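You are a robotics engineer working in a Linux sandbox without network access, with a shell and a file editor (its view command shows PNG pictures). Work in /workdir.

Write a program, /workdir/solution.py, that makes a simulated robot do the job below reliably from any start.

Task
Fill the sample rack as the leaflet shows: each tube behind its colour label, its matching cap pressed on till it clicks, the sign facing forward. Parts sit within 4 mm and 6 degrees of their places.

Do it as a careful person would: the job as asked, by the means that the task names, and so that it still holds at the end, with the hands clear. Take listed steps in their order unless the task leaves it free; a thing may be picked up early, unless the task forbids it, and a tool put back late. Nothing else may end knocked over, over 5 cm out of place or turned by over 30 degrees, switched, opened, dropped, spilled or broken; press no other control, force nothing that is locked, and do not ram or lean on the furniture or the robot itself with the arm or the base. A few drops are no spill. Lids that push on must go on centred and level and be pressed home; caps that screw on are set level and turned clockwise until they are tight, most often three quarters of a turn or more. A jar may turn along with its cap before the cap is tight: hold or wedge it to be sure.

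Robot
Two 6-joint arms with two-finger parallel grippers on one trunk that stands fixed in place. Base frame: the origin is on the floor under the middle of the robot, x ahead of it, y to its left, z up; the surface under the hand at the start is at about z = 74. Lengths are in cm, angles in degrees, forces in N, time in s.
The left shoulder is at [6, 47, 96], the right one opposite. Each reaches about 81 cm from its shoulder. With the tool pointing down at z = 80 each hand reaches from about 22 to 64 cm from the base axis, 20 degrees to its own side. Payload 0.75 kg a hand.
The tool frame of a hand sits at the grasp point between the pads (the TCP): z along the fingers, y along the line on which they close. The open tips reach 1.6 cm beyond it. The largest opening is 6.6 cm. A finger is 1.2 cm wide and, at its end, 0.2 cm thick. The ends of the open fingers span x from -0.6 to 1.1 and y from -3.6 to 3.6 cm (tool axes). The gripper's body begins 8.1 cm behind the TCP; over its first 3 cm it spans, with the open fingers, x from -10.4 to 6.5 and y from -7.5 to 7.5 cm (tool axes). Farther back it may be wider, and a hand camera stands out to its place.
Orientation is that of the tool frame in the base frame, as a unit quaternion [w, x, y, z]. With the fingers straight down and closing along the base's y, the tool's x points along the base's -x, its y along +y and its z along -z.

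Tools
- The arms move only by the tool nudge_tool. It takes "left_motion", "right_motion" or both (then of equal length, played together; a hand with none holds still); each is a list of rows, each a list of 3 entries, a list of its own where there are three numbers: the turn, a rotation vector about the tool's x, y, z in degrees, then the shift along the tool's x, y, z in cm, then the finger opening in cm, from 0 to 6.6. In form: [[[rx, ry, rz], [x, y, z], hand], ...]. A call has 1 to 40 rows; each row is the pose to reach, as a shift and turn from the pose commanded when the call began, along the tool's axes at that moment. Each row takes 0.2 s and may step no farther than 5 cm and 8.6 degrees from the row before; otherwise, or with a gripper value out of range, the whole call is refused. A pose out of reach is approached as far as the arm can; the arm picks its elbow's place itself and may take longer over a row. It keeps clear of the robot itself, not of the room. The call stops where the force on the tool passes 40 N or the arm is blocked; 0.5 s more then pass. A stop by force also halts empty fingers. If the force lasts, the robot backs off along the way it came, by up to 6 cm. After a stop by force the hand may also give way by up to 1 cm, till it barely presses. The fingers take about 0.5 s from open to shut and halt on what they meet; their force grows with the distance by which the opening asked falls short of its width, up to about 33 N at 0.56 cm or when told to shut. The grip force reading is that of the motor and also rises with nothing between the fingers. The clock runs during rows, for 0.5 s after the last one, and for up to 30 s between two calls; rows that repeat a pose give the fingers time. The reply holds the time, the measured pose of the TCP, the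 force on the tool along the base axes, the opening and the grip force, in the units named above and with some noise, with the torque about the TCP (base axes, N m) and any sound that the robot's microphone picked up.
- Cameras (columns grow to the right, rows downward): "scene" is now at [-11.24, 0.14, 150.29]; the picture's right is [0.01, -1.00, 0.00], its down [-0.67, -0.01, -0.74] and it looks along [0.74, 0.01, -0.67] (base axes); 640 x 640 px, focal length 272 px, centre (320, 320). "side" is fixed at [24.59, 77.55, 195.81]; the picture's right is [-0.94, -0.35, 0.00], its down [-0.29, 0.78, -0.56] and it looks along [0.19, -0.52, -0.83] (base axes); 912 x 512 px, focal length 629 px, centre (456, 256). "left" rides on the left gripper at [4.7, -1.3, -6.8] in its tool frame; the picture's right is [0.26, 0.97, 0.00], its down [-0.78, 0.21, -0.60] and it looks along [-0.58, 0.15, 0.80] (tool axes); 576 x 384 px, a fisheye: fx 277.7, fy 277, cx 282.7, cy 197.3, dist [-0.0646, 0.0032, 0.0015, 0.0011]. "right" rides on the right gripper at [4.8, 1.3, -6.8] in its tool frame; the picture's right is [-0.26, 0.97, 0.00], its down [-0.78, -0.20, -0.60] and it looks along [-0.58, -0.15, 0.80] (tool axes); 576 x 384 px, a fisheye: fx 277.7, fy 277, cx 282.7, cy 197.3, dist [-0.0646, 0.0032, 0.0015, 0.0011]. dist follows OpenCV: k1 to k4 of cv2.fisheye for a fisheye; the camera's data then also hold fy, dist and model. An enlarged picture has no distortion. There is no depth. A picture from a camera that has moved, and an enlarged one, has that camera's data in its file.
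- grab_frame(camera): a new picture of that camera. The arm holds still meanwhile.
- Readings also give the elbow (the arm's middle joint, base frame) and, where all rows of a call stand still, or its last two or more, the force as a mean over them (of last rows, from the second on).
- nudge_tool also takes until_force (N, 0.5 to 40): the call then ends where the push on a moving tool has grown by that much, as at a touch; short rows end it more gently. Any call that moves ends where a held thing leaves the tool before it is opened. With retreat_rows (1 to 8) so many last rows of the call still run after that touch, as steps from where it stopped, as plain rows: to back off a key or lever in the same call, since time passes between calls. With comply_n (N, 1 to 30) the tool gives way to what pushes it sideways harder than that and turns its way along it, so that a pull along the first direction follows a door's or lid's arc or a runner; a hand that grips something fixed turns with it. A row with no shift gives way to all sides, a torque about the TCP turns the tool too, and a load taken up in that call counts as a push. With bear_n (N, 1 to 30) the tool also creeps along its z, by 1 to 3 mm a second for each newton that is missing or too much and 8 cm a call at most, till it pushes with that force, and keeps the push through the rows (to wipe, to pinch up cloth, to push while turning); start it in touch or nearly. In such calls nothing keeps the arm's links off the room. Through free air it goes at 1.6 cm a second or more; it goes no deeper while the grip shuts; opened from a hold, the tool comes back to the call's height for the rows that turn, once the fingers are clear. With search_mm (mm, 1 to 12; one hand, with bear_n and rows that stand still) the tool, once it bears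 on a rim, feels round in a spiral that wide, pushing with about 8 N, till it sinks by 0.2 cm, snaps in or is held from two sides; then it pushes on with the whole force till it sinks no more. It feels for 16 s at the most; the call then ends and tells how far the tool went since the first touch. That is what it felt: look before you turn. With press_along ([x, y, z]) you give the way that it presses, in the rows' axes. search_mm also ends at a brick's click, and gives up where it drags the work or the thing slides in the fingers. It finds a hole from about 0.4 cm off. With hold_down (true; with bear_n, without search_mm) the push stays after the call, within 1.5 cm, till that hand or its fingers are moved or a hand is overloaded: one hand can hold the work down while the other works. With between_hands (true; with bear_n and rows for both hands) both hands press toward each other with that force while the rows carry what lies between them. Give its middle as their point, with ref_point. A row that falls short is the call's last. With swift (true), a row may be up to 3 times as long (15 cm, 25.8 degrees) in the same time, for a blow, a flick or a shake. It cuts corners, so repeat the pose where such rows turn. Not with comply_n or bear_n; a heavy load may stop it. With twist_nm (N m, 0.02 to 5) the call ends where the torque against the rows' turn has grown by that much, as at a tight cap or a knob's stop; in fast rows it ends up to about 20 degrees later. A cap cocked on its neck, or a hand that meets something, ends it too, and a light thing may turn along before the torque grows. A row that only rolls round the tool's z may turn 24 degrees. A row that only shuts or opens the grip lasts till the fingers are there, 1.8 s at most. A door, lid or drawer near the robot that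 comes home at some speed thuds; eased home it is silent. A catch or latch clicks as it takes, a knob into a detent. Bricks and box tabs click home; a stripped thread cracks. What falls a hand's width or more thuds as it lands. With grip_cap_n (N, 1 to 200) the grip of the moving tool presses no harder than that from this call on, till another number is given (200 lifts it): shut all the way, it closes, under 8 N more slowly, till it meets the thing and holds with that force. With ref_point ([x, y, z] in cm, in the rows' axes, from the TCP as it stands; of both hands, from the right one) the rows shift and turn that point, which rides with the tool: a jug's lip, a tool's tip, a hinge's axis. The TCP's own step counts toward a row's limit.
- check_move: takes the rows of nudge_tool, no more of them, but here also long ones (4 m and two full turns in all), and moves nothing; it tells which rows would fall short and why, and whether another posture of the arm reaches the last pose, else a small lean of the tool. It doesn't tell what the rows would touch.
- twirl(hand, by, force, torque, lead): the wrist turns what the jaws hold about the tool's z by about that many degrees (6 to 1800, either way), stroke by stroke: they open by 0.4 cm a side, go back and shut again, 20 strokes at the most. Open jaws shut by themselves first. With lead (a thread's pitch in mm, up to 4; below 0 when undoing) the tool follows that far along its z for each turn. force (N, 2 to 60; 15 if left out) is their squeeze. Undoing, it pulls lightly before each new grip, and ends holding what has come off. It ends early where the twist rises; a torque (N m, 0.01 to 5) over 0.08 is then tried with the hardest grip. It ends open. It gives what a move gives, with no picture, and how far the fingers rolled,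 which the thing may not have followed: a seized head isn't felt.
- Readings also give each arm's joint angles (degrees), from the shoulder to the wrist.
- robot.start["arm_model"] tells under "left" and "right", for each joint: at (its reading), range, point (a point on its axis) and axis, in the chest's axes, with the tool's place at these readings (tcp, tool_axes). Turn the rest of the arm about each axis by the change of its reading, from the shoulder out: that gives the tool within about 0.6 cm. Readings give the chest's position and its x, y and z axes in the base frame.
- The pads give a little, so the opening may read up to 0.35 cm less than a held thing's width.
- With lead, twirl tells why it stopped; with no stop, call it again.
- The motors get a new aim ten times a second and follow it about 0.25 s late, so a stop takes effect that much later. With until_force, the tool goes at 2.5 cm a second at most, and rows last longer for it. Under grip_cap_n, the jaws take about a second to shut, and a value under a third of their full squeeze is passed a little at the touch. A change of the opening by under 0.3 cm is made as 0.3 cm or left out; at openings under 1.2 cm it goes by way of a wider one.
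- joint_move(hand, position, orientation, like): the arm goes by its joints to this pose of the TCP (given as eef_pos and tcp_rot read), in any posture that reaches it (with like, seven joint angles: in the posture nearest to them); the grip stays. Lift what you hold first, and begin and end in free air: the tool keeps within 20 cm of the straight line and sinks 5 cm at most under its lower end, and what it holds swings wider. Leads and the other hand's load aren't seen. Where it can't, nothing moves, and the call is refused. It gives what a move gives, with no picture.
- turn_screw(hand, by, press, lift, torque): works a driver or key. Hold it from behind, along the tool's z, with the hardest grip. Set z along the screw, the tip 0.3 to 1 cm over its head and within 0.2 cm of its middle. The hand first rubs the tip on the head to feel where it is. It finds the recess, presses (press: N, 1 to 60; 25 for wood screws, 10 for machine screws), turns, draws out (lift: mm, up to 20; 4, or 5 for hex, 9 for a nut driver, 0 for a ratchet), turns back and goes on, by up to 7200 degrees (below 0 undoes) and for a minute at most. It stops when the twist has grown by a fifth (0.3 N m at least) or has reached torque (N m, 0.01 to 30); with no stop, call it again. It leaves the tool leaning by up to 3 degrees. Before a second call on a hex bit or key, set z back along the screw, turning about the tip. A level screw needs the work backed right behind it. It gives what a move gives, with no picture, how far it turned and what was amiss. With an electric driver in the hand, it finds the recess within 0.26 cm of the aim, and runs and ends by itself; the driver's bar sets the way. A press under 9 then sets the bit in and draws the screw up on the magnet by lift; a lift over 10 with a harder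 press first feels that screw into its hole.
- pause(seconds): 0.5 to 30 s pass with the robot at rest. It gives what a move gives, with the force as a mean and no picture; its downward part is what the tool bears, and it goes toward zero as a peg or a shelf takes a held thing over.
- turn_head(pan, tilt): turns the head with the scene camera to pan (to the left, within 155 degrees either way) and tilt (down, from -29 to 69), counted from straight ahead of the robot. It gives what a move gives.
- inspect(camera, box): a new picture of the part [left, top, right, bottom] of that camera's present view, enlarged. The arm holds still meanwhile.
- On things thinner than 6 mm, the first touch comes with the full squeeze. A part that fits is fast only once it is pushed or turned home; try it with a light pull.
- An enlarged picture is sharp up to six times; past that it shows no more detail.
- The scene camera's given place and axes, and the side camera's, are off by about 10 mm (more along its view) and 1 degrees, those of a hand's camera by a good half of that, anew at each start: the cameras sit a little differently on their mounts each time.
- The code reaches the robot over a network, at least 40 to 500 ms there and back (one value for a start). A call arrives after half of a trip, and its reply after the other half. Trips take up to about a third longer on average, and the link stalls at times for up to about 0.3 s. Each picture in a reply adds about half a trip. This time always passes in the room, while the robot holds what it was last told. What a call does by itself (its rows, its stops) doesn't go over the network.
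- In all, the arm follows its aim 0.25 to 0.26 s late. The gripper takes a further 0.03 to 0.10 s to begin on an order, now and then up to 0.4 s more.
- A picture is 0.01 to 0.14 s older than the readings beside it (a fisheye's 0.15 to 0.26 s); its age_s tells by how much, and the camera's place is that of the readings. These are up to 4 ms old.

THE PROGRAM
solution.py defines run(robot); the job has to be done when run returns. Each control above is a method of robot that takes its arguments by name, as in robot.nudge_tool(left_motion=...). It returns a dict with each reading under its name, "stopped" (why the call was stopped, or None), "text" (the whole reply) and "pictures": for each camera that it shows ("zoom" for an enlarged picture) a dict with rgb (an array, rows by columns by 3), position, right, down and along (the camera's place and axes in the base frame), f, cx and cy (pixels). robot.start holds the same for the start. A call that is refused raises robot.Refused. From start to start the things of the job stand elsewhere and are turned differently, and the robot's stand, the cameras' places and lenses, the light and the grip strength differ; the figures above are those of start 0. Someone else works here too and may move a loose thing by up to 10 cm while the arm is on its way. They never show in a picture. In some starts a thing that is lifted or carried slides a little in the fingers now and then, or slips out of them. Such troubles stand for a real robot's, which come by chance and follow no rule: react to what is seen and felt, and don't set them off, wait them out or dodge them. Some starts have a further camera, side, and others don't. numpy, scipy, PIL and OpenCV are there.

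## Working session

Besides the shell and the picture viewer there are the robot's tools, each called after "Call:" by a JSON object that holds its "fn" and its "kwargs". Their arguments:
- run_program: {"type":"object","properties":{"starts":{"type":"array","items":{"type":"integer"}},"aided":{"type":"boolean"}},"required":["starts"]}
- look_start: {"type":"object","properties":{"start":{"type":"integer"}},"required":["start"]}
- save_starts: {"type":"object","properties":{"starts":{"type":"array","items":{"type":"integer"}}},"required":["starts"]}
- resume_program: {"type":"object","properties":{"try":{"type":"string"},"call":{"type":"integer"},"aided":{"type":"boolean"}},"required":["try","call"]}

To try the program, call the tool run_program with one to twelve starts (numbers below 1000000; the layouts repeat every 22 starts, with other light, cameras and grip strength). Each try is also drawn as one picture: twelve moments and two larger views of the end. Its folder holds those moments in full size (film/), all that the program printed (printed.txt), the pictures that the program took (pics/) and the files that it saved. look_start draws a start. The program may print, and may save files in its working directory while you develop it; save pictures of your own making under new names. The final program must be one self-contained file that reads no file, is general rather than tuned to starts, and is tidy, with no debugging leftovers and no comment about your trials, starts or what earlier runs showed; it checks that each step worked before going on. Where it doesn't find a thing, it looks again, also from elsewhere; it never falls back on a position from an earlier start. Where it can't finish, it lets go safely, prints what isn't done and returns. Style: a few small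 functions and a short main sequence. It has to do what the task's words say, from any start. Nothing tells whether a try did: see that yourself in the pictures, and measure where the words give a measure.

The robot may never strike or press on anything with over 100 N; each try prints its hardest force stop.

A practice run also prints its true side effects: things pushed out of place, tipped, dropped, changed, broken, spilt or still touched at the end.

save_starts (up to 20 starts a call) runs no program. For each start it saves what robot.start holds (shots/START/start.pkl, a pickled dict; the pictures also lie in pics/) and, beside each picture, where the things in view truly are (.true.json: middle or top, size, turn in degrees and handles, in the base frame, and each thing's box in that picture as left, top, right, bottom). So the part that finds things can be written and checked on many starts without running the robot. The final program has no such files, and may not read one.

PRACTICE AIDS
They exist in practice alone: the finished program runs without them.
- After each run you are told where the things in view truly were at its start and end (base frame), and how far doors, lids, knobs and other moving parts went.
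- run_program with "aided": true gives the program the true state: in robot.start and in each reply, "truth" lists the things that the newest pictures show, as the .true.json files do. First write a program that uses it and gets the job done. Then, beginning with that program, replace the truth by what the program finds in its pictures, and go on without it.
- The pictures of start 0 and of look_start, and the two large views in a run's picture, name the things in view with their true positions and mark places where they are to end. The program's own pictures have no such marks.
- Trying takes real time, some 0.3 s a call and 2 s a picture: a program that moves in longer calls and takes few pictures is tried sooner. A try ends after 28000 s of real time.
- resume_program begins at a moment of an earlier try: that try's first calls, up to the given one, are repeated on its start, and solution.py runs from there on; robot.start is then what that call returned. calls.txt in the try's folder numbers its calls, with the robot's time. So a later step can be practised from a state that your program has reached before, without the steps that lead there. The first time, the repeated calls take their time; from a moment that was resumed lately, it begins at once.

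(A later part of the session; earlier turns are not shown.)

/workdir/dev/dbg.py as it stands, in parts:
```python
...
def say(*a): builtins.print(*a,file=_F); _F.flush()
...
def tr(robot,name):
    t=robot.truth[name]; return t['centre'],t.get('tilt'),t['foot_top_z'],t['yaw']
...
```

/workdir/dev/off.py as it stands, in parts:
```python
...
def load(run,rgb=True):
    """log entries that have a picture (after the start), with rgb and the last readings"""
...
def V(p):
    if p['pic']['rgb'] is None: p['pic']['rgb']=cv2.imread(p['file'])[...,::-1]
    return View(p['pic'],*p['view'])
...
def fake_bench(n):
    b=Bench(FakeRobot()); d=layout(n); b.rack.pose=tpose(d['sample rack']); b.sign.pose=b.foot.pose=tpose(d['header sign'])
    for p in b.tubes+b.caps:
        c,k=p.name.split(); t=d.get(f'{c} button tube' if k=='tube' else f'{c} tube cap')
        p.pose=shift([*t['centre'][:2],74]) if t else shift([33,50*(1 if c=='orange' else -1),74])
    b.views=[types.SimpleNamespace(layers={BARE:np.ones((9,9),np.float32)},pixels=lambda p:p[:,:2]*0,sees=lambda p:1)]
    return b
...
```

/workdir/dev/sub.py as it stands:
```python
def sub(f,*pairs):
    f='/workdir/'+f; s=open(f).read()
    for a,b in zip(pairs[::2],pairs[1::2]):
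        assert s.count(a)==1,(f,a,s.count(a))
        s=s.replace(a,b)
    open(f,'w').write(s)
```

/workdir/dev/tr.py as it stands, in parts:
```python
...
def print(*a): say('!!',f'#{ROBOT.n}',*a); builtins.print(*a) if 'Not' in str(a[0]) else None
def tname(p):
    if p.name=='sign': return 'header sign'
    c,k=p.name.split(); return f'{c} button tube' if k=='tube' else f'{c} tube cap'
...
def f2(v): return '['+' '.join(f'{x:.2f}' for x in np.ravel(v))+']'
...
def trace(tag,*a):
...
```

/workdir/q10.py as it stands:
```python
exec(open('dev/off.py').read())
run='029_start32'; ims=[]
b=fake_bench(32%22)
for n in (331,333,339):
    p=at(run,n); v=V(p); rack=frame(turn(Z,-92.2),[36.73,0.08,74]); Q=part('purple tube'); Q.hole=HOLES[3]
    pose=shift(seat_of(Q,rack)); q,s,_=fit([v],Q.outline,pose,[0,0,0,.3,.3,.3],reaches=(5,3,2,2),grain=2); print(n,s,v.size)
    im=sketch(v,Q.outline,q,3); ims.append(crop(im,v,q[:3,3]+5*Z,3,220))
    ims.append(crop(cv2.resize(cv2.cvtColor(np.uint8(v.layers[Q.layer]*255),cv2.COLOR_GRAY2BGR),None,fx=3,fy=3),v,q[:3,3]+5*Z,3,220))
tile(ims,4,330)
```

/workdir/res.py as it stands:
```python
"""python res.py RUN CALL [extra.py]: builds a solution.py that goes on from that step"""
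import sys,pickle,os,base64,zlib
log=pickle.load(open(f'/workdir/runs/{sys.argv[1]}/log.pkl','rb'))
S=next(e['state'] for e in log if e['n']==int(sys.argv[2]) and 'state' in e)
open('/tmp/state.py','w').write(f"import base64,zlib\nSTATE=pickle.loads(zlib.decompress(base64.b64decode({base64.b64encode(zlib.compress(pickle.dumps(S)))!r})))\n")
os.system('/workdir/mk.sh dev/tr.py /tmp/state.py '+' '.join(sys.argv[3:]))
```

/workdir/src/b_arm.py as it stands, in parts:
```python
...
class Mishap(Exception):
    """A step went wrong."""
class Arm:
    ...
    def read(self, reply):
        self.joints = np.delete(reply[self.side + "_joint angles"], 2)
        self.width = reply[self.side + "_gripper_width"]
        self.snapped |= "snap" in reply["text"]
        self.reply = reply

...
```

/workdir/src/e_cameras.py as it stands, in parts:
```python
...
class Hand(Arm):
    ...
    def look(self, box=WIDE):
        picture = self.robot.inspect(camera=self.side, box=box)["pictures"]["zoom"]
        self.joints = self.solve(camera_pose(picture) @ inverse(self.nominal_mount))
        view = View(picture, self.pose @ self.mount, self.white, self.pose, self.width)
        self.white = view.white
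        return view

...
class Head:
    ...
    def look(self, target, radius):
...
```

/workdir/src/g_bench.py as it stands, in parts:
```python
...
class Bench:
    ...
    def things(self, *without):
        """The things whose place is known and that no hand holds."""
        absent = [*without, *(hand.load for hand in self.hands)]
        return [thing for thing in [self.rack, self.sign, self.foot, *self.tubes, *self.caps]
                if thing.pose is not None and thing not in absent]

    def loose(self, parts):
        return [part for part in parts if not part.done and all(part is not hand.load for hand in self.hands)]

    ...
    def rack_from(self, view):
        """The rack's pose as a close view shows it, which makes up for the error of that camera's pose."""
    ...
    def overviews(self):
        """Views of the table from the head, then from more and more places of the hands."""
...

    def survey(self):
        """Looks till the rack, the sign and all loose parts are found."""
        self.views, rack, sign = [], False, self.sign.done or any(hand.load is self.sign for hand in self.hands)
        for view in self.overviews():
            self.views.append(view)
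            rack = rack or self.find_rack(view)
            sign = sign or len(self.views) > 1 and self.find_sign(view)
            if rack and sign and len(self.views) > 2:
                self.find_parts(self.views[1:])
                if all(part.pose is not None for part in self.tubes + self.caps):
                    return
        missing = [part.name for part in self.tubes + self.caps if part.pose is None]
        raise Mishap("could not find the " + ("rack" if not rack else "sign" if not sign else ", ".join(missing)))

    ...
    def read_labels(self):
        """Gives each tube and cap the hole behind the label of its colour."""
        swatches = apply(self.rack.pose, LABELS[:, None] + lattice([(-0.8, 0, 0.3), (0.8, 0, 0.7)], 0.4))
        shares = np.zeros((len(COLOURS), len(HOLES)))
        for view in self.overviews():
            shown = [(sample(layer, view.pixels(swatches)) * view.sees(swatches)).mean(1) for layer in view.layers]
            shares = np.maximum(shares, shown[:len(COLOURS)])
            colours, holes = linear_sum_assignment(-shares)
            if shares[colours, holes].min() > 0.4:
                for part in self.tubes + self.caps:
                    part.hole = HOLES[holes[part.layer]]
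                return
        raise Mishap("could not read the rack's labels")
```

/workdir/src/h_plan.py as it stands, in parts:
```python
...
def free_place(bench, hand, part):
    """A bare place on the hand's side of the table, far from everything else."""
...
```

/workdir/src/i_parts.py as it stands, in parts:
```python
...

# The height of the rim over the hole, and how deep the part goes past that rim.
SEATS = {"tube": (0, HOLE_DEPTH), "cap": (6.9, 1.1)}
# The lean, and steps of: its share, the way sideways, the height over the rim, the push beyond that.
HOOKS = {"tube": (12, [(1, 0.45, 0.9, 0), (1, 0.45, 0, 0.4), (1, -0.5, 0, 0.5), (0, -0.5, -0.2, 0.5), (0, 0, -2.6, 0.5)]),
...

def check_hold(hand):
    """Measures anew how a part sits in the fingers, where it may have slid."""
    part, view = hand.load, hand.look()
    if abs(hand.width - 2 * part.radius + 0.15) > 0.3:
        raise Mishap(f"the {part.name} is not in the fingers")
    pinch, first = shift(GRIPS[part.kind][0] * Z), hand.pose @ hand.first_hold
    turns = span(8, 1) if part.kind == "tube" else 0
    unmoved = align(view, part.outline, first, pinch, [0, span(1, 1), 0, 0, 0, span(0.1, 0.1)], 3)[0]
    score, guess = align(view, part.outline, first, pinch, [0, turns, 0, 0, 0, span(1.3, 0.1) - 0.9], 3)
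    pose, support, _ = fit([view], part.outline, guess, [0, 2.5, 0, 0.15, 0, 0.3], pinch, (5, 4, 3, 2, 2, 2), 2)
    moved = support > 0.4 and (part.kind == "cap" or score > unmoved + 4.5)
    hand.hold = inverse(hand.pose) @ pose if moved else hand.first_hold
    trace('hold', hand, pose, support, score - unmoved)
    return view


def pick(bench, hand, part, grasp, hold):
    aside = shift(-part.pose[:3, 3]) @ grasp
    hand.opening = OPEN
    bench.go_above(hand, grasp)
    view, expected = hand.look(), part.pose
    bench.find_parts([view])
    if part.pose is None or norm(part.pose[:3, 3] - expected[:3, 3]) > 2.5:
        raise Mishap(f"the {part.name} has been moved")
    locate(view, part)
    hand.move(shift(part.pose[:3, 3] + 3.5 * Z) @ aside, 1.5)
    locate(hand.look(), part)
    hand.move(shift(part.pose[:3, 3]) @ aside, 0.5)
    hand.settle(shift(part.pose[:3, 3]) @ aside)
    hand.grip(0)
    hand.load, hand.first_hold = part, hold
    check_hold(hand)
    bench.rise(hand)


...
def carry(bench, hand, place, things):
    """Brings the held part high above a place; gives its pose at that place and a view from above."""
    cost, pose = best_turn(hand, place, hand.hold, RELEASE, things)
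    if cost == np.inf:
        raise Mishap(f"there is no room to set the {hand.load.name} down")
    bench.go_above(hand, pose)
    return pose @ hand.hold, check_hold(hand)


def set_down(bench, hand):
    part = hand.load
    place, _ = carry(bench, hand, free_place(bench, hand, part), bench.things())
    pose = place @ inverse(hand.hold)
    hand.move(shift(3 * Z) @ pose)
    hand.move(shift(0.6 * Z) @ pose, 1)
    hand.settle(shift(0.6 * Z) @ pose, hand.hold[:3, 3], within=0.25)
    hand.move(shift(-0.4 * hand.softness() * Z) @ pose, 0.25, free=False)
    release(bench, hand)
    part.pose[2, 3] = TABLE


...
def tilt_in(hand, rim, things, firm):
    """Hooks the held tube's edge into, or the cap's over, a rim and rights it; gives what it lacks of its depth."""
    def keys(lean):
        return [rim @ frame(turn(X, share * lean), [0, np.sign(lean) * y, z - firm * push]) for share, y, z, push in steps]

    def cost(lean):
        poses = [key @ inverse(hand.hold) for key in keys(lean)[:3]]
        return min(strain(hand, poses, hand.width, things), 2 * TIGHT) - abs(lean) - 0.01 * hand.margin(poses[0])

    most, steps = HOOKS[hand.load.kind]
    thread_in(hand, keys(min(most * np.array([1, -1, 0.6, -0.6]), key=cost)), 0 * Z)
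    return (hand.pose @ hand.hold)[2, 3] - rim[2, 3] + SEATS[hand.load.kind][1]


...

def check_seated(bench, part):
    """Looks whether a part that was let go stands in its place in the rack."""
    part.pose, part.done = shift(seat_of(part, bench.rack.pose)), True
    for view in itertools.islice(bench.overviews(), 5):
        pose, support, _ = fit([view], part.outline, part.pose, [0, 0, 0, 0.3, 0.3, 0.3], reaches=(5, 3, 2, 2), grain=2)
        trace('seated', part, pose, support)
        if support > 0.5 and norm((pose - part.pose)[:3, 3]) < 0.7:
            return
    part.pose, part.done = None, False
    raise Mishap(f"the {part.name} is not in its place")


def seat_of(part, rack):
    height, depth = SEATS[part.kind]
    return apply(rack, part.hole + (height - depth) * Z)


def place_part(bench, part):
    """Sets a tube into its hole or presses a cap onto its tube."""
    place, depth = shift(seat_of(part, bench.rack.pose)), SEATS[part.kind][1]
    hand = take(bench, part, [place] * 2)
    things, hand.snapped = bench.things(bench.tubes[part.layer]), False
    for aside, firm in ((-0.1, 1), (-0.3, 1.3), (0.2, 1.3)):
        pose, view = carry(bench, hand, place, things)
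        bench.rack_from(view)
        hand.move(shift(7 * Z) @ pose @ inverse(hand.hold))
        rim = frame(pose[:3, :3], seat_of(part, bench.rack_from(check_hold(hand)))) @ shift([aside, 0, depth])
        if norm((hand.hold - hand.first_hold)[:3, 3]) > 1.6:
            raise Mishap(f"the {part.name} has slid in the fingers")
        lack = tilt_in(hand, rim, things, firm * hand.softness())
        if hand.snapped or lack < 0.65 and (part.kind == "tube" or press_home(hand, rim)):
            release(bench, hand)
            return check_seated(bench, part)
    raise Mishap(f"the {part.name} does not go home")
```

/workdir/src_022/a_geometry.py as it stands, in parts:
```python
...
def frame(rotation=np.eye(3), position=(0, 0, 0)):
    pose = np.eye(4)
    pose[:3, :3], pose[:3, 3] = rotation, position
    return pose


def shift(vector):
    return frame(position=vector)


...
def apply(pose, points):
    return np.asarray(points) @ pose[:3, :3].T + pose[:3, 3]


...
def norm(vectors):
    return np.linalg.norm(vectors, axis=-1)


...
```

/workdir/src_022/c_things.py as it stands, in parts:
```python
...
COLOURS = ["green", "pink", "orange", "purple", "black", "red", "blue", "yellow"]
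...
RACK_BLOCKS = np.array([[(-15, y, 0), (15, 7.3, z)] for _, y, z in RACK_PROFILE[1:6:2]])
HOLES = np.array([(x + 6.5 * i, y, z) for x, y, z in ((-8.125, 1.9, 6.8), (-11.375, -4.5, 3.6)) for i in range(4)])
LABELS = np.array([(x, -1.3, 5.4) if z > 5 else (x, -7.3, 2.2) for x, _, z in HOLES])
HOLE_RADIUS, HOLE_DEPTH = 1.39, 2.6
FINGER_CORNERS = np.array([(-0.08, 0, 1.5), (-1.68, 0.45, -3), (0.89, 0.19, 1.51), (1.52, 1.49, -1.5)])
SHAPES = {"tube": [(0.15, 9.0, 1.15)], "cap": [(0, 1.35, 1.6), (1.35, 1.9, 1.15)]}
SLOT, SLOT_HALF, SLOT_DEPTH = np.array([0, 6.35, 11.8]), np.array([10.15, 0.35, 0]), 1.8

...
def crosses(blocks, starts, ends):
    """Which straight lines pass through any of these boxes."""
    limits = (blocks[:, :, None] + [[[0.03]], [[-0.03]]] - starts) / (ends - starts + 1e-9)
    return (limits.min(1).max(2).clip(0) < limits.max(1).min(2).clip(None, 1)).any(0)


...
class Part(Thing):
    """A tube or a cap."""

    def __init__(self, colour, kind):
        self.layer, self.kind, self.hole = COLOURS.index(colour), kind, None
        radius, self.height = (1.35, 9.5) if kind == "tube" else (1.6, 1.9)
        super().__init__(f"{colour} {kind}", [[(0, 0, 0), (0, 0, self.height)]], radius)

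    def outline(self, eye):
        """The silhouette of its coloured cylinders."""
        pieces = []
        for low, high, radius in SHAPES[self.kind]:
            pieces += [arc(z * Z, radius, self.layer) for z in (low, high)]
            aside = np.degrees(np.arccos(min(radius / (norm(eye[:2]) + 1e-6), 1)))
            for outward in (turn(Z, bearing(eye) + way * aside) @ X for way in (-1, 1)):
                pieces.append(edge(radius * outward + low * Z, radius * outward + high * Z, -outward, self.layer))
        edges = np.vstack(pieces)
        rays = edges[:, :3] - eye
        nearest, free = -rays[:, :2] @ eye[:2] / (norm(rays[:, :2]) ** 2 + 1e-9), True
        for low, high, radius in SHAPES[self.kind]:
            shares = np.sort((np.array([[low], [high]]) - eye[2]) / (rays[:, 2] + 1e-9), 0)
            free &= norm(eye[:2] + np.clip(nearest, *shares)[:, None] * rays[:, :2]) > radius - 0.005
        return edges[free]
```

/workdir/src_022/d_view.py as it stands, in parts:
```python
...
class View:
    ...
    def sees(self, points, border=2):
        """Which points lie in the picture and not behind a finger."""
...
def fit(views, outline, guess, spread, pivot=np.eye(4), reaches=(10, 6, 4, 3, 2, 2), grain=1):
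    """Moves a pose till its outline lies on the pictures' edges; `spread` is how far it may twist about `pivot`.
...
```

View /workdir/v/m.png

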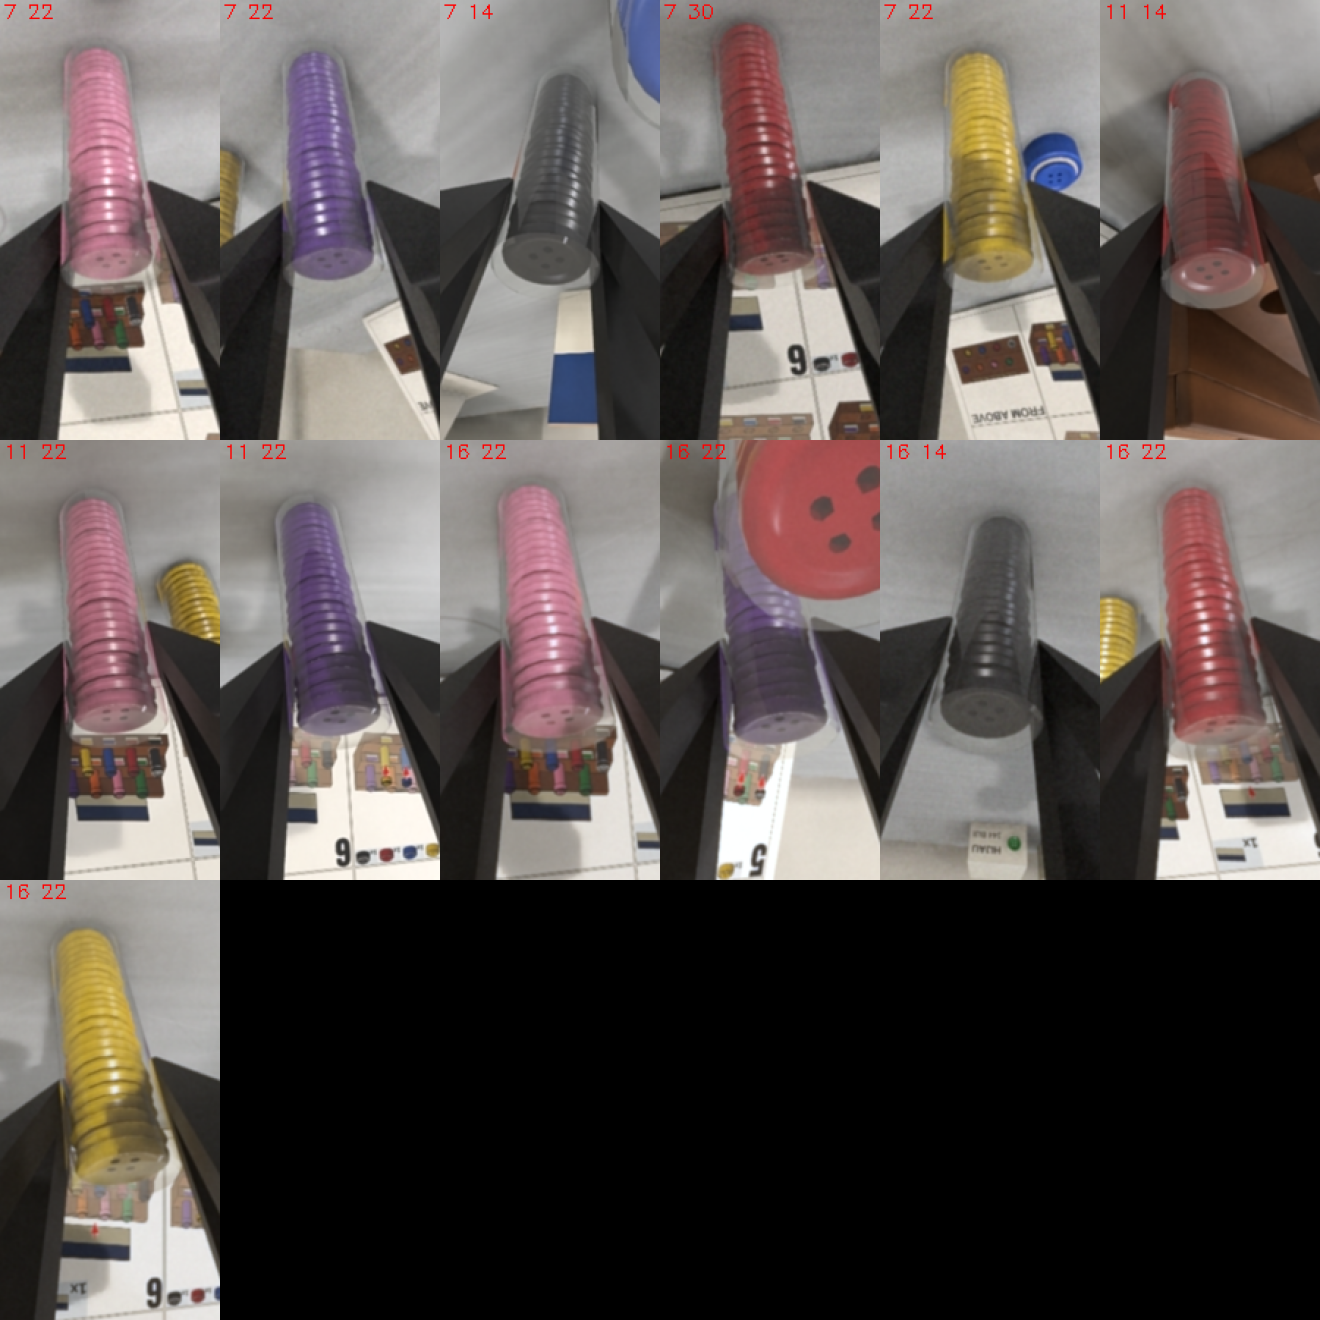

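```bash
cd /workdir && sed -i 's/(331,333,339)/(331,333)/' q10.py && python q10.py
```

```text
331 0.4406779661016949 [640 640]
333 0.4915254237288136 [640 640]
```

View /workdir/v/m.png

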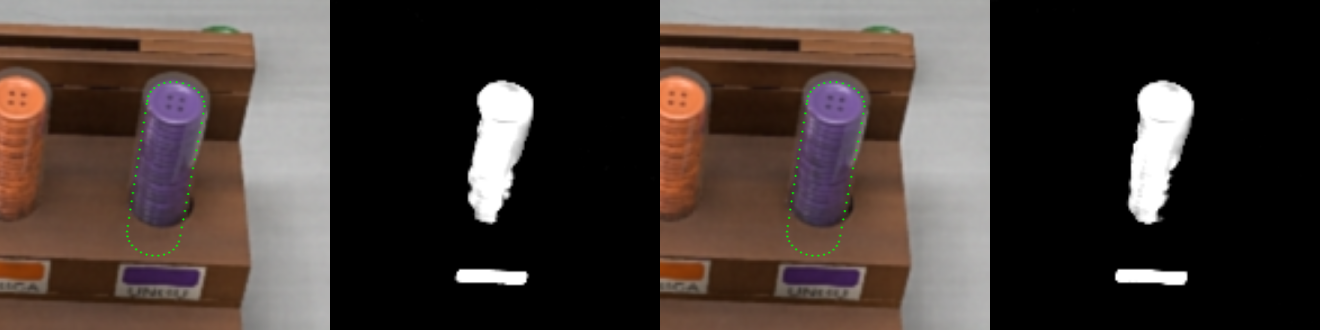

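```bash
cd /workdir && grep -h ' seated ' runs/02[2-9]_start*/out.txt | python -c "
import sys,re,collections,numpy as np
D=collections.defaultdict(list)
for l in sys.stdin:
    m=re.search(r'seated (\w+ \w+) \[(.*?)\] sup ([\d.]+)',l)
    if m and float(m[3])>0: D[m[1]].append((float(m[3]),np.linalg.norm([float(x) for x in m[2].split()])))
for k in sorted(D,key=lambda k:k.split()[::-1]): print(k,' '.join('%d'%(100*s) for s,_ in sorted(D[k])[:10]),'| maxoff %.2f'%max(o for _,o in D[k]))
"; cat dev/dbg.py | head -80; cat dev/tr.py
```

```text
black cap 74 77 83 83 83 83 86 86 86 86 | maxoff 0.08
blue cap 86 86 86 89 91 91 91 92 100 100 | maxoff 0.09
green cap 86 87 87 89 89 89 89 89 89 89 | maxoff 0.13
orange cap 56 61 63 65 66 66 66 68 68 70 | maxoff 0.26
pink cap 79 81 82 83 83 83 86 86 86 86 | maxoff 0.11
purple cap 89 89 89 89 89 89 89 89 89 89 | maxoff 0.11
red cap 86 86 89 89 92 94 94 94 97 97 | maxoff 0.12
yellow cap 80 80 83 83 83 83 83 83 83 86 | maxoff 0.13
black tube 71 71 71 71 71 72 73 73 | maxoff 0.13
blue tube 55 56 59 62 64 65 67 67 | maxoff 0.16
green tube 52 53 55 55 56 60 60 63 63 67 | maxoff 0.09
orange tube 52 62 68 68 70 70 70 70 72 75 | maxoff 0.32
pink tube 7 10 10 16 17 22 45 56 59 59 | maxoff 0.13
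purple tube 43 44 47 47 49 53 54 55 59 59 | maxoff 0.26
red tube 55 62 63 65 67 67 68 70 | maxoff 0.10
yellow tube 67 68 68 68 68 68 70 70 | maxoff 0.13


# ---- development only
import pickle, builtins, warnings, time, traceback
warnings.simplefilter('ignore')
np.set_printoptions(precision=2,suppress=True,linewidth=220)
_F=open('out.txt','w'); LOG=[]; KEEP=False
def say(*a): builtins.print(*a,file=_F); _F.flush()
class Spy:
    def __init__(s,robot):
        s._r=robot; s.start=robot.start; s.Refused=robot.Refused; s.n=0; s.truth={}; s._keep('start',{},robot.start)
    def _keep(s,name,kw,r):
        d={k:v for k,v in r.items() if k not in('pictures',)}
        d['call']=name; d['n']=s.n; d['kw']={k:v for k,v in kw.items() if 'motion' not in k}
        d['pictures']={c:{**p,'rgb':cv2.imencode('.png',p['rgb'][...,::-1])[1]} if KEEP else {k:v for k,v in p.items() if k!='rgb'} for c,p in r.get('pictures',{}).items()}
        s.truth.update({t['name']:t for t in r.get('truth',[])})
        LOG.append(d); s.last=r
    def __getattr__(s,name):
        def f(**kw):
            r=getattr(s._r,name)(**kw); s.n+=1; s._keep(name,kw,r); return r
        return f
def save(): pickle.dump(LOG,open('log.pkl','wb'))
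def extra(r):
    known=('time_s','left_','right_','chest','head','left joints','right joints','stops so')
    return ' | '.join(l for l in r['text'].split('\n') if not l.startswith(known))
def show(a,tag,goal=None):
    r=a.reply; e=''
    if goal is not None:
        d=untwist(a.pose@inverse(goal)); e=f'err {a.pose[:3,3]-goal[:3,3]} {d[:3]}'
    say(f"#{a.robot.n} {r['time_s']:.1f} {tag} {a.side[0]}",a.pose[:3,3],e,'u',a.aim-a.joints,'f',np.array(r[a.side+'_ft_force']),'w',a.width,r['stopped'] or '',extra(r))
KNOWN={34.0:0}
CAL={19:([1.23,0.59,-0.2,-4.16,0.26,-0.73],[-0.88,-0.02,-0.54,2.69,0.08,-0.53]),11:([1.54,-0.16,0.36,-3.45,-2.8,-0.15],[-0.58,-0.15,0.04,1.61,-0.08,-0.7]),7:([-0.95,-0.15,-0.44,2.46,0.38,0.16],[-1.18,-0.19,0.46,2.95,-0.29,1.13])}
def setup(robot):
    robot=Spy(robot); A=Arm(robot,'left'),Arm(robot,'right')
    x=robot.truth['sample rack']['centre'][0]; n={53.7:19,56.2:11,54.4:7}[x]
    for a,c in zip(A,CAL[n]):
        a.offset=np.array(c); a.anchor(); a.travel(frame(leaning(0,0),[30,45*a.sign,105]))
    robot.grab_frame(camera='scene')
    return robot,A
def tr(robot,name):
    t=robot.truth[name]; return t['centre'],t.get('tilt'),t['foot_top_z'],t['yaw']
def rack_pose(robot):
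    t=robot.truth['sample rack']; return frame(turn(Z,t['yaw']),[*t['centre'][:2],74])
def zoom(robot,a,box=(90,0,490,240)): return robot.inspect(camera=a.side,box=list(box))
def about(p,R): return shift(p)@frame(R)@shift(-np.array(p))
def scene_zoom(robot,H,h):
    v=robot.start['pictures']['scene']; d=np.array(H)-v['position']; w=[v['cx']+v['f']*d@v['right']/(d@v['along']),v['cy']+v['f']*d@v['down']/(d@v['along'])]
    return robot.inspect(camera='scene',box=[int(w[0]-h),int(w[1]-h),int(w[0]+h),int(w[1]+h)])
_view_init=View.__init__
def _logged_init(self,picture,pose,white=None,hand=None,opening=0):
    _view_init(self,picture,pose,white,hand,opening); self.n=LOG[-1]['n']; LOG[-1]['view']=(pose,self.white,hand,opening)
View.__init__=_logged_init
ROBOT=None
def print(*a): say('!!',f'#{ROBOT.n}',*a); builtins.print(*a) if 'Not' in str(a[0]) else None
def tname(p):
    if p.name=='sign': return 'header sign'
    c,k=p.name.split(); return f'{c} button tube' if k=='tube' else f'{c} tube cap'
def tpose(t): return frame(turn(Z,t['yaw']),[*t['centre'][:2],t['foot_top_z'][0]])
def f2(v): return '['+' '.join(f'{x:.2f}' for x in np.ravel(v))+']'
def true_rel(hand,seat):
    """the held part's true foot relative to the true hole, in the seat's axes"""
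    T=ROBOT.truth; t=T.get(tname(hand.load))
    if not t: return ''
    H=apply(tpose(T['sample rack']),hand.load.hole+(5.8 if hand.load.kind=='cap' else -2.6)*Z)
    c=np.array(t['centre']); foot=c-(hand.pose@hand.hold)[:3,2]*hand.load.height/2
    return 'true '+f2(seat[:3,:3].T@(foot-H))+f" tilt {t.get('tilt')}"
def trace(tag,*a):
    R=ROBOT; head=f'#{R.n} {tag}'; T=R.truth
    if tag=='step':
        global BENCH; BENCH=a[0]
        LOG[-1]['state']=dump(a[0]); save()
        say(f'#{R.n} ==',a[1].__name__,*[x.name for x in a[2] if hasattr(x,'name')],'play',*[f2((h.play-JOINT_PLAY)[:,1:3]) for h in a[0].hands])
    elif tag=='seated':
        p,pose,s=a; LOG[-1]['note']=('seated',p.name,pose); t=T.get(tname(p)); say(head,p.name,f2((pose-p.pose)[:3,3]),f'sup {s:.2f}',t and (t['centre'],t.get('tilt')))
    elif tag=='sign':
        pose,s=a; LOG[-1]['note']=('sign',pose); t=T.get('header sign',{}); say(head,f2(apply(pose,4.75*Z)),f'yaw {bearing(pose[:3,0]):.1f} lean {angle(pose[:3,2],Z):.1f} sup {s:.2f}',t.get('centre'),t.get('yaw'),t.get('tilt'))
    elif tag in('tip','stood','regrip'):
        h,goal=a; t=T.get('header sign',{}); say(head,f2(h.pose[:3,3]-goal[:3,3]) if tag=='tip' else f2((h.pose@h.hold)[:3,3]-goal[:3,3]),h.reply[h.side+'_ft_force'],'w',h.width,t.get('centre'),t.get('yaw'),t.get('tilt'),(h.reply['stopped'] or '')[:70],extra(h.reply)[:60])
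    elif tag=='signhold':
        h=a[0]; G=inverse(h.hold); say(head,f2(G[:3,3]),f'lean {angle(G[:3,2],-Z):.1f}')
    elif tag in('hover','in') and a[0].load.name=='sign':
        h,seat=a; seat=seat@shift([10*h.sign,.25,0]); P=inverse(seat)@h.pose@h.hold; t=T.get('header sign',{}); k=T.get('sample rack',{})
        say(head,f2(untwist(P)),'true',f2(apply(inverse(tpose(k)),t['centre'])-SLOT-2.95*Z) if t and k else '',t.get('tilt'),t.get('yaw'),k.get('centre'),k.get('yaw'),h.reply[h.side+'_ft_force'],(h.reply['stopped'] or '')[:70],extra(h.reply)[:60])
    elif tag=='survey':
        b=a[0]; K=tpose(T['sample rack']) if 'sample rack' in T else b.rack.pose; bad=[]
        for p in b.tubes+b.caps:
            t=T.get(tname(p))
            if t and (norm(p.pose[:2,3]-t['centre'][:2])>2 or (t.get('tilt') or 0)>5): bad.append(f"{p.name} {f2(p.pose[:3,3])} true {t['centre']} tilt {t.get('tilt')}")
        say(head,len(b.views),'rack',f2(b.rack.pose[:2,3]),f'{bearing(b.rack.pose[:3,0]):.1f}','true',f2(K[:2,3]),f'{bearing(K[:3,0]):.0f}',*bad)
    elif tag=='locate':
        p,pose,s=a; t=T.get(tname(p)); LOG[-1]['note']=('locate',p.name,pose)
        say(head,p.name,f2(pose[:2,3]),'moved',f2(pose[:2,3]-p.pose[:2,3]),f'sup {s:.2f}','vs true '+f2(pose[:2,3]-t['centre'][:2]) if t else '')
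    elif tag=='hold':
        h,pose,s=a[:3]; LOG[-1]['note']=('hold',h.load.name,h.hold,pose); t=T.get(tname(h.load)); P=h.pose@h.hold; k=shift(GRIPS[h.load.kind][0]*Z); d=untwist(inverse(h.pose@h.first_hold@k)@pose@k)
        say(head,h.side[0],h.load.name,f'tilt {angle(h.hold[:3,2],-Z):.0f} w {h.width}','fit',f2(d[[1,3,5]]),f'sup {s:.2f} gain {a[3]:.1f}','true-mine '+f2(P[:3,:3].T@(t['centre']-apply(P,h.load.height/2*Z)))+f" tilt {t.get('tilt')} vs {angle(P[:3,2],Z):.0f}" if t else '')
    elif tag=='rack': LOG[-1]['note']=('rack',a[0]); say(head,f2(a[0][:3,3]),f'yaw {bearing(a[0][:3,0]):.1f} lean {angle(a[0][:3,2],Z):.1f} sup {a[1]:.2f}')
    elif tag in('hover','in','press'):
        h,seat=a; seat=frame(seat[:3,:3],[*seat[:2,3],seat_of(h.load,BENCH.rack.pose)[2]]); P=inverse(seat)@h.pose@h.hold
        say(head,f2(P[:3,3]),f'lean {angle(P[:3,2],Z):.0f}',true_rel(h,seat),h.reply[h.side+'_ft_force'],(h.reply['stopped'] or '')[:70],extra(h.reply)[:60])
    elif tag=='pin':
        h,goal=a; t=T.get('sample rack',{}); say(head,h.side[0],f'tilt {angle(goal[:3,2],-Z):.0f}',f2(h.pose[:3,3]-goal[:3,3]),h.reply[h.side+'_ft_force'],t.get('centre'),t.get('yaw'),t.get('tilt'),(h.reply['stopped'] or '')[:70])
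    else: say(head,*[f2(x) if isinstance(x,np.ndarray) else x for x in a])
def dump(b):
    cp=lambda o,*no:pickle.loads(pickle.dumps({k:v for k,v in vars(o).items() if k not in no}))
    return dict(hands=[{**cp(h,'robot','load','reply','body'),'load':h.load and h.load.name} for h in b.hands],head={**cp(b.head,'robot','whole'),'whole':{**b.head.whole,'rgb':[0]*640}},
        things=[cp(t) for t in [b.rack,b.sign,b.foot,*b.tubes,*b.caps]],rest=cp(b,'hands','head','rack','sign','foot','tubes','caps','views','robot'))
def restore(robot,S):
    b=Bench.__new__(Bench); vars(b).update(S['rest']); b.views=[]; b.robot=robot
    def mk(c,d):
        o=c.__new__(c); vars(o).update(d); return o
    th=[mk(Part if 'kind' in d else Thing,d) for d in S['things']]; b.rack,b.sign,b.foot=th[:3]; b.tubes,b.caps=th[3:11],th[11:]
    b.head=mk(Head,{**S['head'],'robot':robot}); b.hands=[mk(Hand,{**d,'robot':robot}) for d in S['hands']]
    for h in b.hands:
        h.load=next((t for t in th if t.name==h.load),None); h.body=np.vstack([lattice(k,2.2) for k in HAND_BLOCKS+[h.nominal_mount[:3,3]+np.outer([-1.7,1.7],X+Y+Z)]])
        h.reply={'stopped':None,'text':''}; h.adrift=True; h.first_hold=getattr(h,'first_hold',None)
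    return b
STATE=None
def resumed(robot):
    try: fill_rack(restore(robot,STATE))
    except Mishap as e: print('Not finished:',e)
_run=run
def run(robot):
    global ROBOT
    ROBOT=Spy(robot)
    try: (resumed if STATE else _run)(ROBOT)
    except Exception: say(traceback.format_exc()); builtins.print('CRASH')
    save()
```

```bash
cd /workdir && grep  ' seated pink tube' runs/02[2-9]_start*/out.txt | cut -c1-150; ls runs | tail -30
```

```text
runs/022_start11/out.txt:#278 seated pink tube [-0.00 0.10 -0.00] sup 0.07 ([39.5, 4.7, 83.5], 52)
runs/022_start11/out.txt:#279 seated pink tube [-0.00 -0.03 0.00] sup 0.10 ([39.5, 4.7, 83.5], 52)
runs/022_start11/out.txt:#280 seated pink tube [0.00 -0.09 -0.00] sup 0.17 ([39.5, 4.7, 83.5], 52)
runs/022_start11/out.txt:#283 seated pink tube [0.00 0.00 0.00] sup 0.16 ([39.5, 4.7, 83.5], 52)
runs/022_start11/out.txt:#286 seated pink tube [-0.06 0.02 0.00] sup 0.22 ([39.5, 4.7, 83.5], 52)
runs/022_start11/out.txt:#289 seated pink tube [-0.04 -0.02 -0.00] sup 0.10 ([39.5, 4.7, 83.5], 52)
runs/022_start11/out.txt:#292 seated pink tube [0.13 0.00 0.03] sup 0.45 ([39.5, 4.7, 83.5], 52)
runs/022_start16/out.txt:#301 seated pink tube [0.05 -0.08 0.01] sup 0.68 ([39.4, 1.0, 83.0], 0)
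runs/022_start5/out.txt:#274 seated pink tube [-0.04 -0.07 -0.06] sup 0.63 ([36.8, 0.6, 83.0], 0)
runs/029_start23/out.txt:#368 seated pink tube [-0.00 -0.06 -0.02] sup 0.63 ([38.1, 0.9, 83.0], 0)
runs/029_start24/out.txt:#341 seated pink tube [0.03 -0.01 0.00] sup 0.65 ([36.4, 0.4, 83.0], 0)
runs/029_start25/out.txt:#264 seated pink tube [0.03 -0.09 -0.01] sup 0.59 ([37.2, 0.4, 83.0], 0)
runs/029_start26/out.txt:#462 seated pink tube [0.08 -0.02 0.06] sup 0.57 ([39.2, -1.0, 83.0], 0)
runs/029_start28/out.txt:#279 seated pink tube [0.04 -0.00 0.00] sup 0.68 ([38.8, -0.8, 83.0], 0)
runs/029_start30/out.txt:#315 seated pink tube [0.04 -0.03 0.01] sup 0.61 ([37.8, 1.1, 83.0], 0)
runs/029_start31/out.txt:#280 seated pink tube [0.07 -0.03 0.04] sup 0.59 ([37.3, -0.1, 83.0], 0)
runs/029_start32/out.txt:#276 seated pink tube [0.06 -0.01 0.03] sup 0.64 ([38.8, 1.2, 83.0], 0)
020_start2
020_start3
020_start6
020_start8
021_start0
021_start11
021_start7
022_start0
022_start11
022_start16
022_start5
023_start0
023_start11
023_start16
023_start3
023_start5
023_start8
024_start16
025_start16
026_start16
027_start16
028_start16
029_start23
029_start24
029_start25
029_start26
029_start28
029_start30
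029_start31
029_start32
```

```bash
cd /workdir && cp -r src src_029 && cat dev/sub.py && python - <<'E'
import sys; sys.path.insert(0,'dev')
from sub import sub
sub('src/c_things.py','''SLOT, SLOT_HALF''','''SEAT_DEPTHS = {"tube": 2.6, "cap": 1.1}
SLOT, SLOT_HALF''',
'''HOLE_RADIUS, HOLE_DEPTH = 1.39, 2.6
''','''HOLE_RADIUS = 1.39
''',
'''    """A tube or a cap."""
''','''    """A tube or a cap; its seat is where it belongs in the rack's frame."""
''',
'''self.layer, self.kind, self.hole = COLOURS''','''self.layer, self.kind, self.seat = COLOURS''')
sub('src/c_things.py','''SEAT_DEPTHS = {"tube": 2.6, "cap": 1.1}
''','''SEAT_HEIGHTS, SEAT_DEPTHS = {"tube": -2.6, "cap": 5.8}, {"tube": 2.6, "cap": 1.1}
''')
sub('src/g_bench.py','''    def survey(self):''','''    def in_place(self, part, view):
        """Whether a view shows a part at its seat in the rack, which then counts as done."""
        def outline(eye):
            edges = part.outline(eye)
            return edges[~crosses(RACK_BLOCKS - part.seat, edges[:, :3], eye)]

        seat = self.rack.pose @ shift(part.seat)
        pose, support, _ = fit([view], outline, seat, [0, 0, 0, 0.3, 0.3, 0.3], reaches=(5, 3, 2, 2), grain=2)
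        trace('seated', part, pose, support, seat)
        part.done = support > 0.55 and norm((pose - seat)[:3, 3]) < 0.7
        part.pose = seat if part.done else None
        return part.done

    def survey(self):''',
'''            if rack and sign and len(self.views) > 2:
''','''            for part in self.loose(self.tubes + self.caps):
                if rack and part.pose is None and part.seat is not None:
                    self.in_place(part, view)
            if rack and sign and len(self.views) > 2:
''',
'''part.hole = HOLES[holes[part.layer]]''','''part.seat = HOLES[holes[part.layer]] + SEAT_HEIGHTS[part.kind] * Z''',
'''"""Gives each tube and cap the hole behind''','''"""Gives each tube and cap its seat behind''')
sub('src/i_parts.py','''# The height of the rim over the hole, and how deep the part goes past that rim.
SEATS = {"tube": (0, HOLE_DEPTH), "cap": (6.9, 1.1)}
''','',
'''def check_hold(hand):
    """Measures anew how a part sits in the fingers, where it may have slid."""
    part, view = hand.load, hand.look()
    if abs(hand.width - 2 * part.radius + 0.15) > 0.3:
        raise Mishap(f"the {part.name} is not in the fingers")
''','''def measure_hold(hand):
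    """Measures anew how a part sits in the fingers, where it may have slid; gives the view."""
    part, view = hand.load, hand.look()
''',
'''def pick(bench''','''def check_hold(hand):
    if abs(hand.width - 2 * hand.load.radius + 0.15) > 0.3:
        raise Mishap(f"the {hand.load.name} is not in the fingers")
    return measure_hold(hand)


def pick(bench''',
'''gives its pose at that place and a view from above."""''','''gives its pose at that place."""''',
'''    return pose @ hand.hold, check_hold(hand)
''','''    return pose @ hand.hold
''',
'''    place, _ = carry(bench, hand, free_place(bench, hand, part), bench.things())
''','''    place = carry(bench, hand, free_place(bench, hand, part), bench.things())
    measure_hold(hand)
''',
'''SEATS[hand.load.kind][1]''','''SEAT_DEPTHS[hand.load.kind]''',
'''        pose, view = carry(bench, hand, place, things)
        bench.rack_from(view)
''','''        pose = carry(bench, hand, place, things)
        bench.rack_from(check_hold(hand))
''',
'''shift(seat_of(part, bench.rack.pose)), SEATS[part.kind][1]''','''shift(apply(bench.rack.pose, part.seat)), SEAT_DEPTHS[part.kind]''',
'''seat_of(part, bench.rack_from(check_hold(hand)))''','''apply(bench.rack_from(check_hold(hand)), part.seat)''')
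s=open('src/i_parts.py').read()
a=s.index('def check_seated'); b=s.index('def place_part')
s=s[:a]+'''def check_seated(bench, part):
    if not any(bench.in_place(part, view) for view in itertools.islice(bench.overviews(), 3)):
        raise Mishap(f"the {part.name} is not to be seen in its place")


'''+s[b:]
open('src/i_parts.py','w').write(s)
E
grep -n 'hole\b' src/*.py | grep -v j_rack; grep -n "seat_of\|\.hole" dev/*.py res.py
```

```text
def sub(f,*pairs):
    f='/workdir/'+f; s=open(f).read()
    for a,b in zip(pairs[::2],pairs[1::2]):
        assert s.count(a)==1,(f,a,s.count(a))
        s=s.replace(a,b)
    open(f,'w').write(s)
src/c_things.py:56:    for hole, label in zip(HOLES, LABELS):
src/c_things.py:57:        marks += [arc(hole, HOLE_RADIUS, DARK)] * int(angle(eye - hole, Z) < 78)
src/c_things.py:102:        self.layer, self.kind, self.hole = COLOURS.index(colour), kind, None
src/e_cameras.py:98:        self.whole = robot.grab_frame(camera="scene")["pictures"]["scene"]
src/e_cameras.py:101:        local = apply(inverse(self.correction @ camera_pose(self.whole)), target)
src/e_cameras.py:102:        middle = local[:2] / local[2] * self.whole["f"] + [self.whole["cx"], self.whole["cy"]]
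src/e_cameras.py:103:        half = radius / local[2] * self.whole["f"]
src/e_cameras.py:104:        box = np.clip(np.r_[middle - half, middle + half], 0, len(self.whole["rgb"])).astype(int).tolist()
src/g_bench.py:149:        """Gives each tube and cap the hole behind the label of its colour."""
src/g_bench.py:158:                    part.hole = HOLES[holes[part.layer]]
src/i_parts.py:5:# The height of the rim over the hole, and how deep the part goes past that rim.
src/i_parts.py:157:    return apply(rack, part.hole + (height - depth) * Z)
src/i_parts.py:161:    """Sets a tube into its hole or presses a cap onto its tube."""
src/z_main.py:54:    for part in sorted(bench.tubes + bench.caps, key=lambda part: (-part.hole[1], part.kind == "cap", part.hole[0])):
dev/e_cap.py:10:    place, depth = shift(seat_of(part, bench.rack.pose)), SEATS[part.kind][1]
dev/e_cap.py:15:        seat = frame(pose[:3, :3], seat_of(part, rack)); rim=seat @ shift([aside, 0, depth])
dev/tr.py:12:    H=apply(tpose(T['sample rack']),hand.load.hole+(5.8 if hand.load.kind=='cap' else -2.6)*Z)
dev/tr.py:46:        h,seat=a; seat=frame(seat[:3,:3],[*seat[:2,3],seat_of(h.load,BENCH.rack.pose)[2]]); P=inverse(seat)@h.pose@h.holdTraceback (most recent call last):
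  File "<stdin>", line 3, in <module>
  File "/workdir/dev/sub.py", line 4, in sub
    assert s.count(a)==1,(f,a,s.count(a))
           ^^^^^^^^^^^^^
AssertionError: ('/workdir/src/c_things.py', 'SLOT, SLOT_HALF', 2)
```

```bash
cd /workdir && python - <<'E'
import sys; sys.path.insert(0,'dev')
from sub import sub
sub('src/c_things.py','''
SLOT, SLOT_HALF''','''
SEAT_HEIGHTS, SEAT_DEPTHS = {"tube": -2.6, "cap": 5.8}, {"tube": 2.6, "cap": 1.1}
SLOT, SLOT_HALF''',
'''HOLE_RADIUS, HOLE_DEPTH = 1.39, 2.6
''','''HOLE_RADIUS = 1.39
''',
'''    """A tube or a cap."""
''','''    """A tube or a cap; its seat is where it belongs in the rack's frame."""
''',
'''self.layer, self.kind, self.hole = COLOURS''','''self.layer, self.kind, self.seat = COLOURS''')
sub('src/g_bench.py','''    def survey(self):''','''    def in_place(self, part, view):
        """Whether a view shows a part at its seat in the rack, which then counts as done."""
        def outline(eye):
            edges = part.outline(eye)
            return edges[~crosses(RACK_BLOCKS - part.seat, edges[:, :3], eye)]

        seat = self.rack.pose @ shift(part.seat)
        pose, support, _ = fit([view], outline, seat, [0, 0, 0, 0.3, 0.3, 0.3], reaches=(5, 3, 2, 2), grain=2)
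        trace('seated', part, pose, support, seat)
        part.done = support > 0.55 and norm((pose - seat)[:3, 3]) < 0.7
        part.pose = seat if part.done else None
        return part.done

    def survey(self):''',
'''            if rack and sign and len(self.views) > 2:
''','''            for part in self.loose(self.tubes + self.caps):
                if rack and part.pose is None and part.seat is not None:
                    self.in_place(part, view)
            if rack and sign and len(self.views) > 2:
''',
'''part.hole = HOLES[holes[part.layer]]''','''part.seat = HOLES[holes[part.layer]] + SEAT_HEIGHTS[part.kind] * Z''',
'''"""Gives each tube and cap the hole behind''','''"""Gives each tube and cap its seat behind''')
sub('src/i_parts.py','''# The height of the rim over the hole, and how deep the part goes past that rim.
SEATS = {"tube": (0, HOLE_DEPTH), "cap": (6.9, 1.1)}
''','',
'''def check_hold(hand):
    """Measures anew how a part sits in the fingers, where it may have slid."""
    part, view = hand.load, hand.look()
    if abs(hand.width - 2 * part.radius + 0.15) > 0.3:
        raise Mishap(f"the {part.name} is not in the fingers")
''','''def measure_hold(hand):
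    """Measures anew how a part sits in the fingers, where it may have slid; gives the view."""
    part, view = hand.load, hand.look()
''',
'''def pick(bench''','''def check_hold(hand):
    if abs(hand.width - 2 * hand.load.radius + 0.15) > 0.3:
        raise Mishap(f"the {hand.load.name} is not in the fingers")
    return measure_hold(hand)


def pick(bench''',
'''gives its pose at that place and a view from above."""''','''gives its pose at that place."""''',
'''    return pose @ hand.hold, check_hold(hand)
''','''    return pose @ hand.hold
''',
'''    place, _ = carry(bench, hand, free_place(bench, hand, part), bench.things())
''','''    place = carry(bench, hand, free_place(bench, hand, part), bench.things())
    measure_hold(hand)
''',
'''SEATS[hand.load.kind][1]''','''SEAT_DEPTHS[hand.load.kind]''',
'''        pose, view = carry(bench, hand, place, things)
        bench.rack_from(view)
''','''        pose = carry(bench, hand, place, things)
        bench.rack_from(check_hold(hand))
''',
'''shift(seat_of(part, bench.rack.pose)), SEATS[part.kind][1]''','''shift(apply(bench.rack.pose, part.seat)), SEAT_DEPTHS[part.kind]''',
'''seat_of(part, bench.rack_from(check_hold(hand)))''','''apply(bench.rack_from(check_hold(hand)), part.seat)''')
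s=open('src/i_parts.py').read()
a=s.index('def check_seated'); b=s.index('def place_part')
s=s[:a]+'''def check_seated(bench, part):
    if not any(bench.in_place(part, view) for view in itertools.islice(bench.overviews(), 3)):
        raise Mishap(f"the {part.name} is not to be seen in its place")


'''+s[b:]
open('src/i_parts.py','w').write(s)
sub('dev/tr.py',"hand.load.hole+(5.8 if hand.load.kind=='cap' else -2.6)*Z","hand.load.seat","seat_of(h.load,BENCH.rack.pose)[2]","apply(BENCH.rack.pose,h.load.seat)[2]",
"p,pose,s=a; LOG[-1]['note']=('seated',p.name,pose); t=T.get(tname(p)); say(head,p.name,f2((pose-p.pose)[:3,3])","p,pose,s,seat=a; LOG[-1]['note']=('seated',p.name,pose); t=T.get(tname(p)); say(head,p.name,f2((pose-seat)[:3,3])")
E
cat > q8.py <<'E'
exec(open('dev/off.py').read())
import re,collections
POS=collections.defaultdict(list); NEG=collections.defaultdict(list)
for run in sys.argv[1:]:
    log,P=load(run,False); b=fake_bench(int(run[9:])%22)
    states=[e for e in log if 'state' in e and e['state']['things'][3].get('hole') is not None]
    for e in states:
        th=e['state']['things']
        sc=[p for p in P if p['camera']=='scene' and p['view'] is not None and p['n']>e['n']][:3]
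        for p in sc:
            v=V(p); b.rack.pose=th[0]['pose']
            for Q,d in zip(b.tubes+b.caps,th[3:]):
                Q.seat=d['hole']+SEAT_HEIGHTS[Q.kind]*Z
                if Q.kind=='tube' and th[11+Q.layer]['done']: continue
                def trace(tag,part,pose,s,seat): 
                    if v.sees(seat[:3,3]+3*Z,40): (POS if d['done'] else NEG)[Q.name].append((s,norm((pose-seat)[:3,3]),run,p['n']))
                b.in_place(Q,v)
for k in sorted(POS,key=lambda k:k.split()[::-1]): print(k,'pos',*['%d'%(100*x[0]) for x in sorted(POS[k])[:4]],'maxoff %.2f'%max(x[1] for x in POS[k]),'neg',*['%d/%.1f'%(100*x[0],x[1]) for x in sorted(NEG[k])[::-1][:4]],max(NEG[k])[2:])
E
python q8.py 029_start23 029_start25 029_start28 029_start30 029_start31
```

```text
black cap pos 74 77 77 77 maxoff 0.07 neg 25/0.2 22/0.4 22/0.3 22/0.3 ('029_start25', 519)
blue cap pos 86 86 86 86 maxoff 0.06 neg 28/0.5 28/0.4 27/0.4 25/0.4 ('029_start23', 755)
green cap pos 86 86 86 86 maxoff 0.13 neg 26/0.5 24/0.4 24/0.4 23/0.5 ('029_start28', 281)
orange cap pos 54 54 54 55 maxoff 0.24 neg 51/0.4 48/0.5 48/0.5 45/0.5 ('029_start23', 500)
pink cap pos 78 84 84 84 maxoff 0.12 neg 29/0.4 25/0.4 25/0.4 25/0.3 ('029_start28', 280)
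purple cap pos 86 86 86 86 maxoff 0.11 neg 21/0.5 21/0.4 21/0.4 21/0.4 ('029_start25', 417)
red cap pos 85 88 91 91 maxoff 0.10 neg 33/0.4 31/0.4 30/0.4 27/0.4 ('029_start30', 646)
yellow cap pos 80 82 82 82 maxoff 0.13 neg 38/0.5 33/0.5 33/0.4 30/0.4 ('029_start23', 725)
black tube pos 97 97 100 100 maxoff 0.13 neg 0/0.0 0/0.0 0/0.0 0/0.0 ('029_start31', 487)
blue tube pos 75 75 78 78 maxoff 0.15 neg 0/0.0 0/0.0 0/0.0 0/0.0 ('029_start31', 542)
green tube pos 72 72 72 72 maxoff 0.07 neg 0/0.0 0/0.0 0/0.0 0/0.0 ('029_start31', 229)
orange tube pos 67 67 67 67 maxoff 0.33 neg 27/0.1 24/0.1 21/0.1 21/0.1 ('029_start30', 316)
pink tube pos 78 83 83 86 maxoff 0.10 neg 0/0.0 0/0.0 0/0.0 0/0.0 ('029_start31', 254)
purple tube pos 75 81 81 83 maxoff 0.11 neg 0/0.0 0/0.0 0/0.0 0/0.0 ('029_start31', 312)
red tube pos 86 94 97 97 maxoff 0.10 neg 0/0.0 0/0.0 0/0.0 0/0.0 ('029_start31', 512)
yellow tube pos 100 100 100 100 maxoff 0.14 neg 0/0.0 0/0.0 0/0.0 0/0.0 ('029_start28', 473)
```

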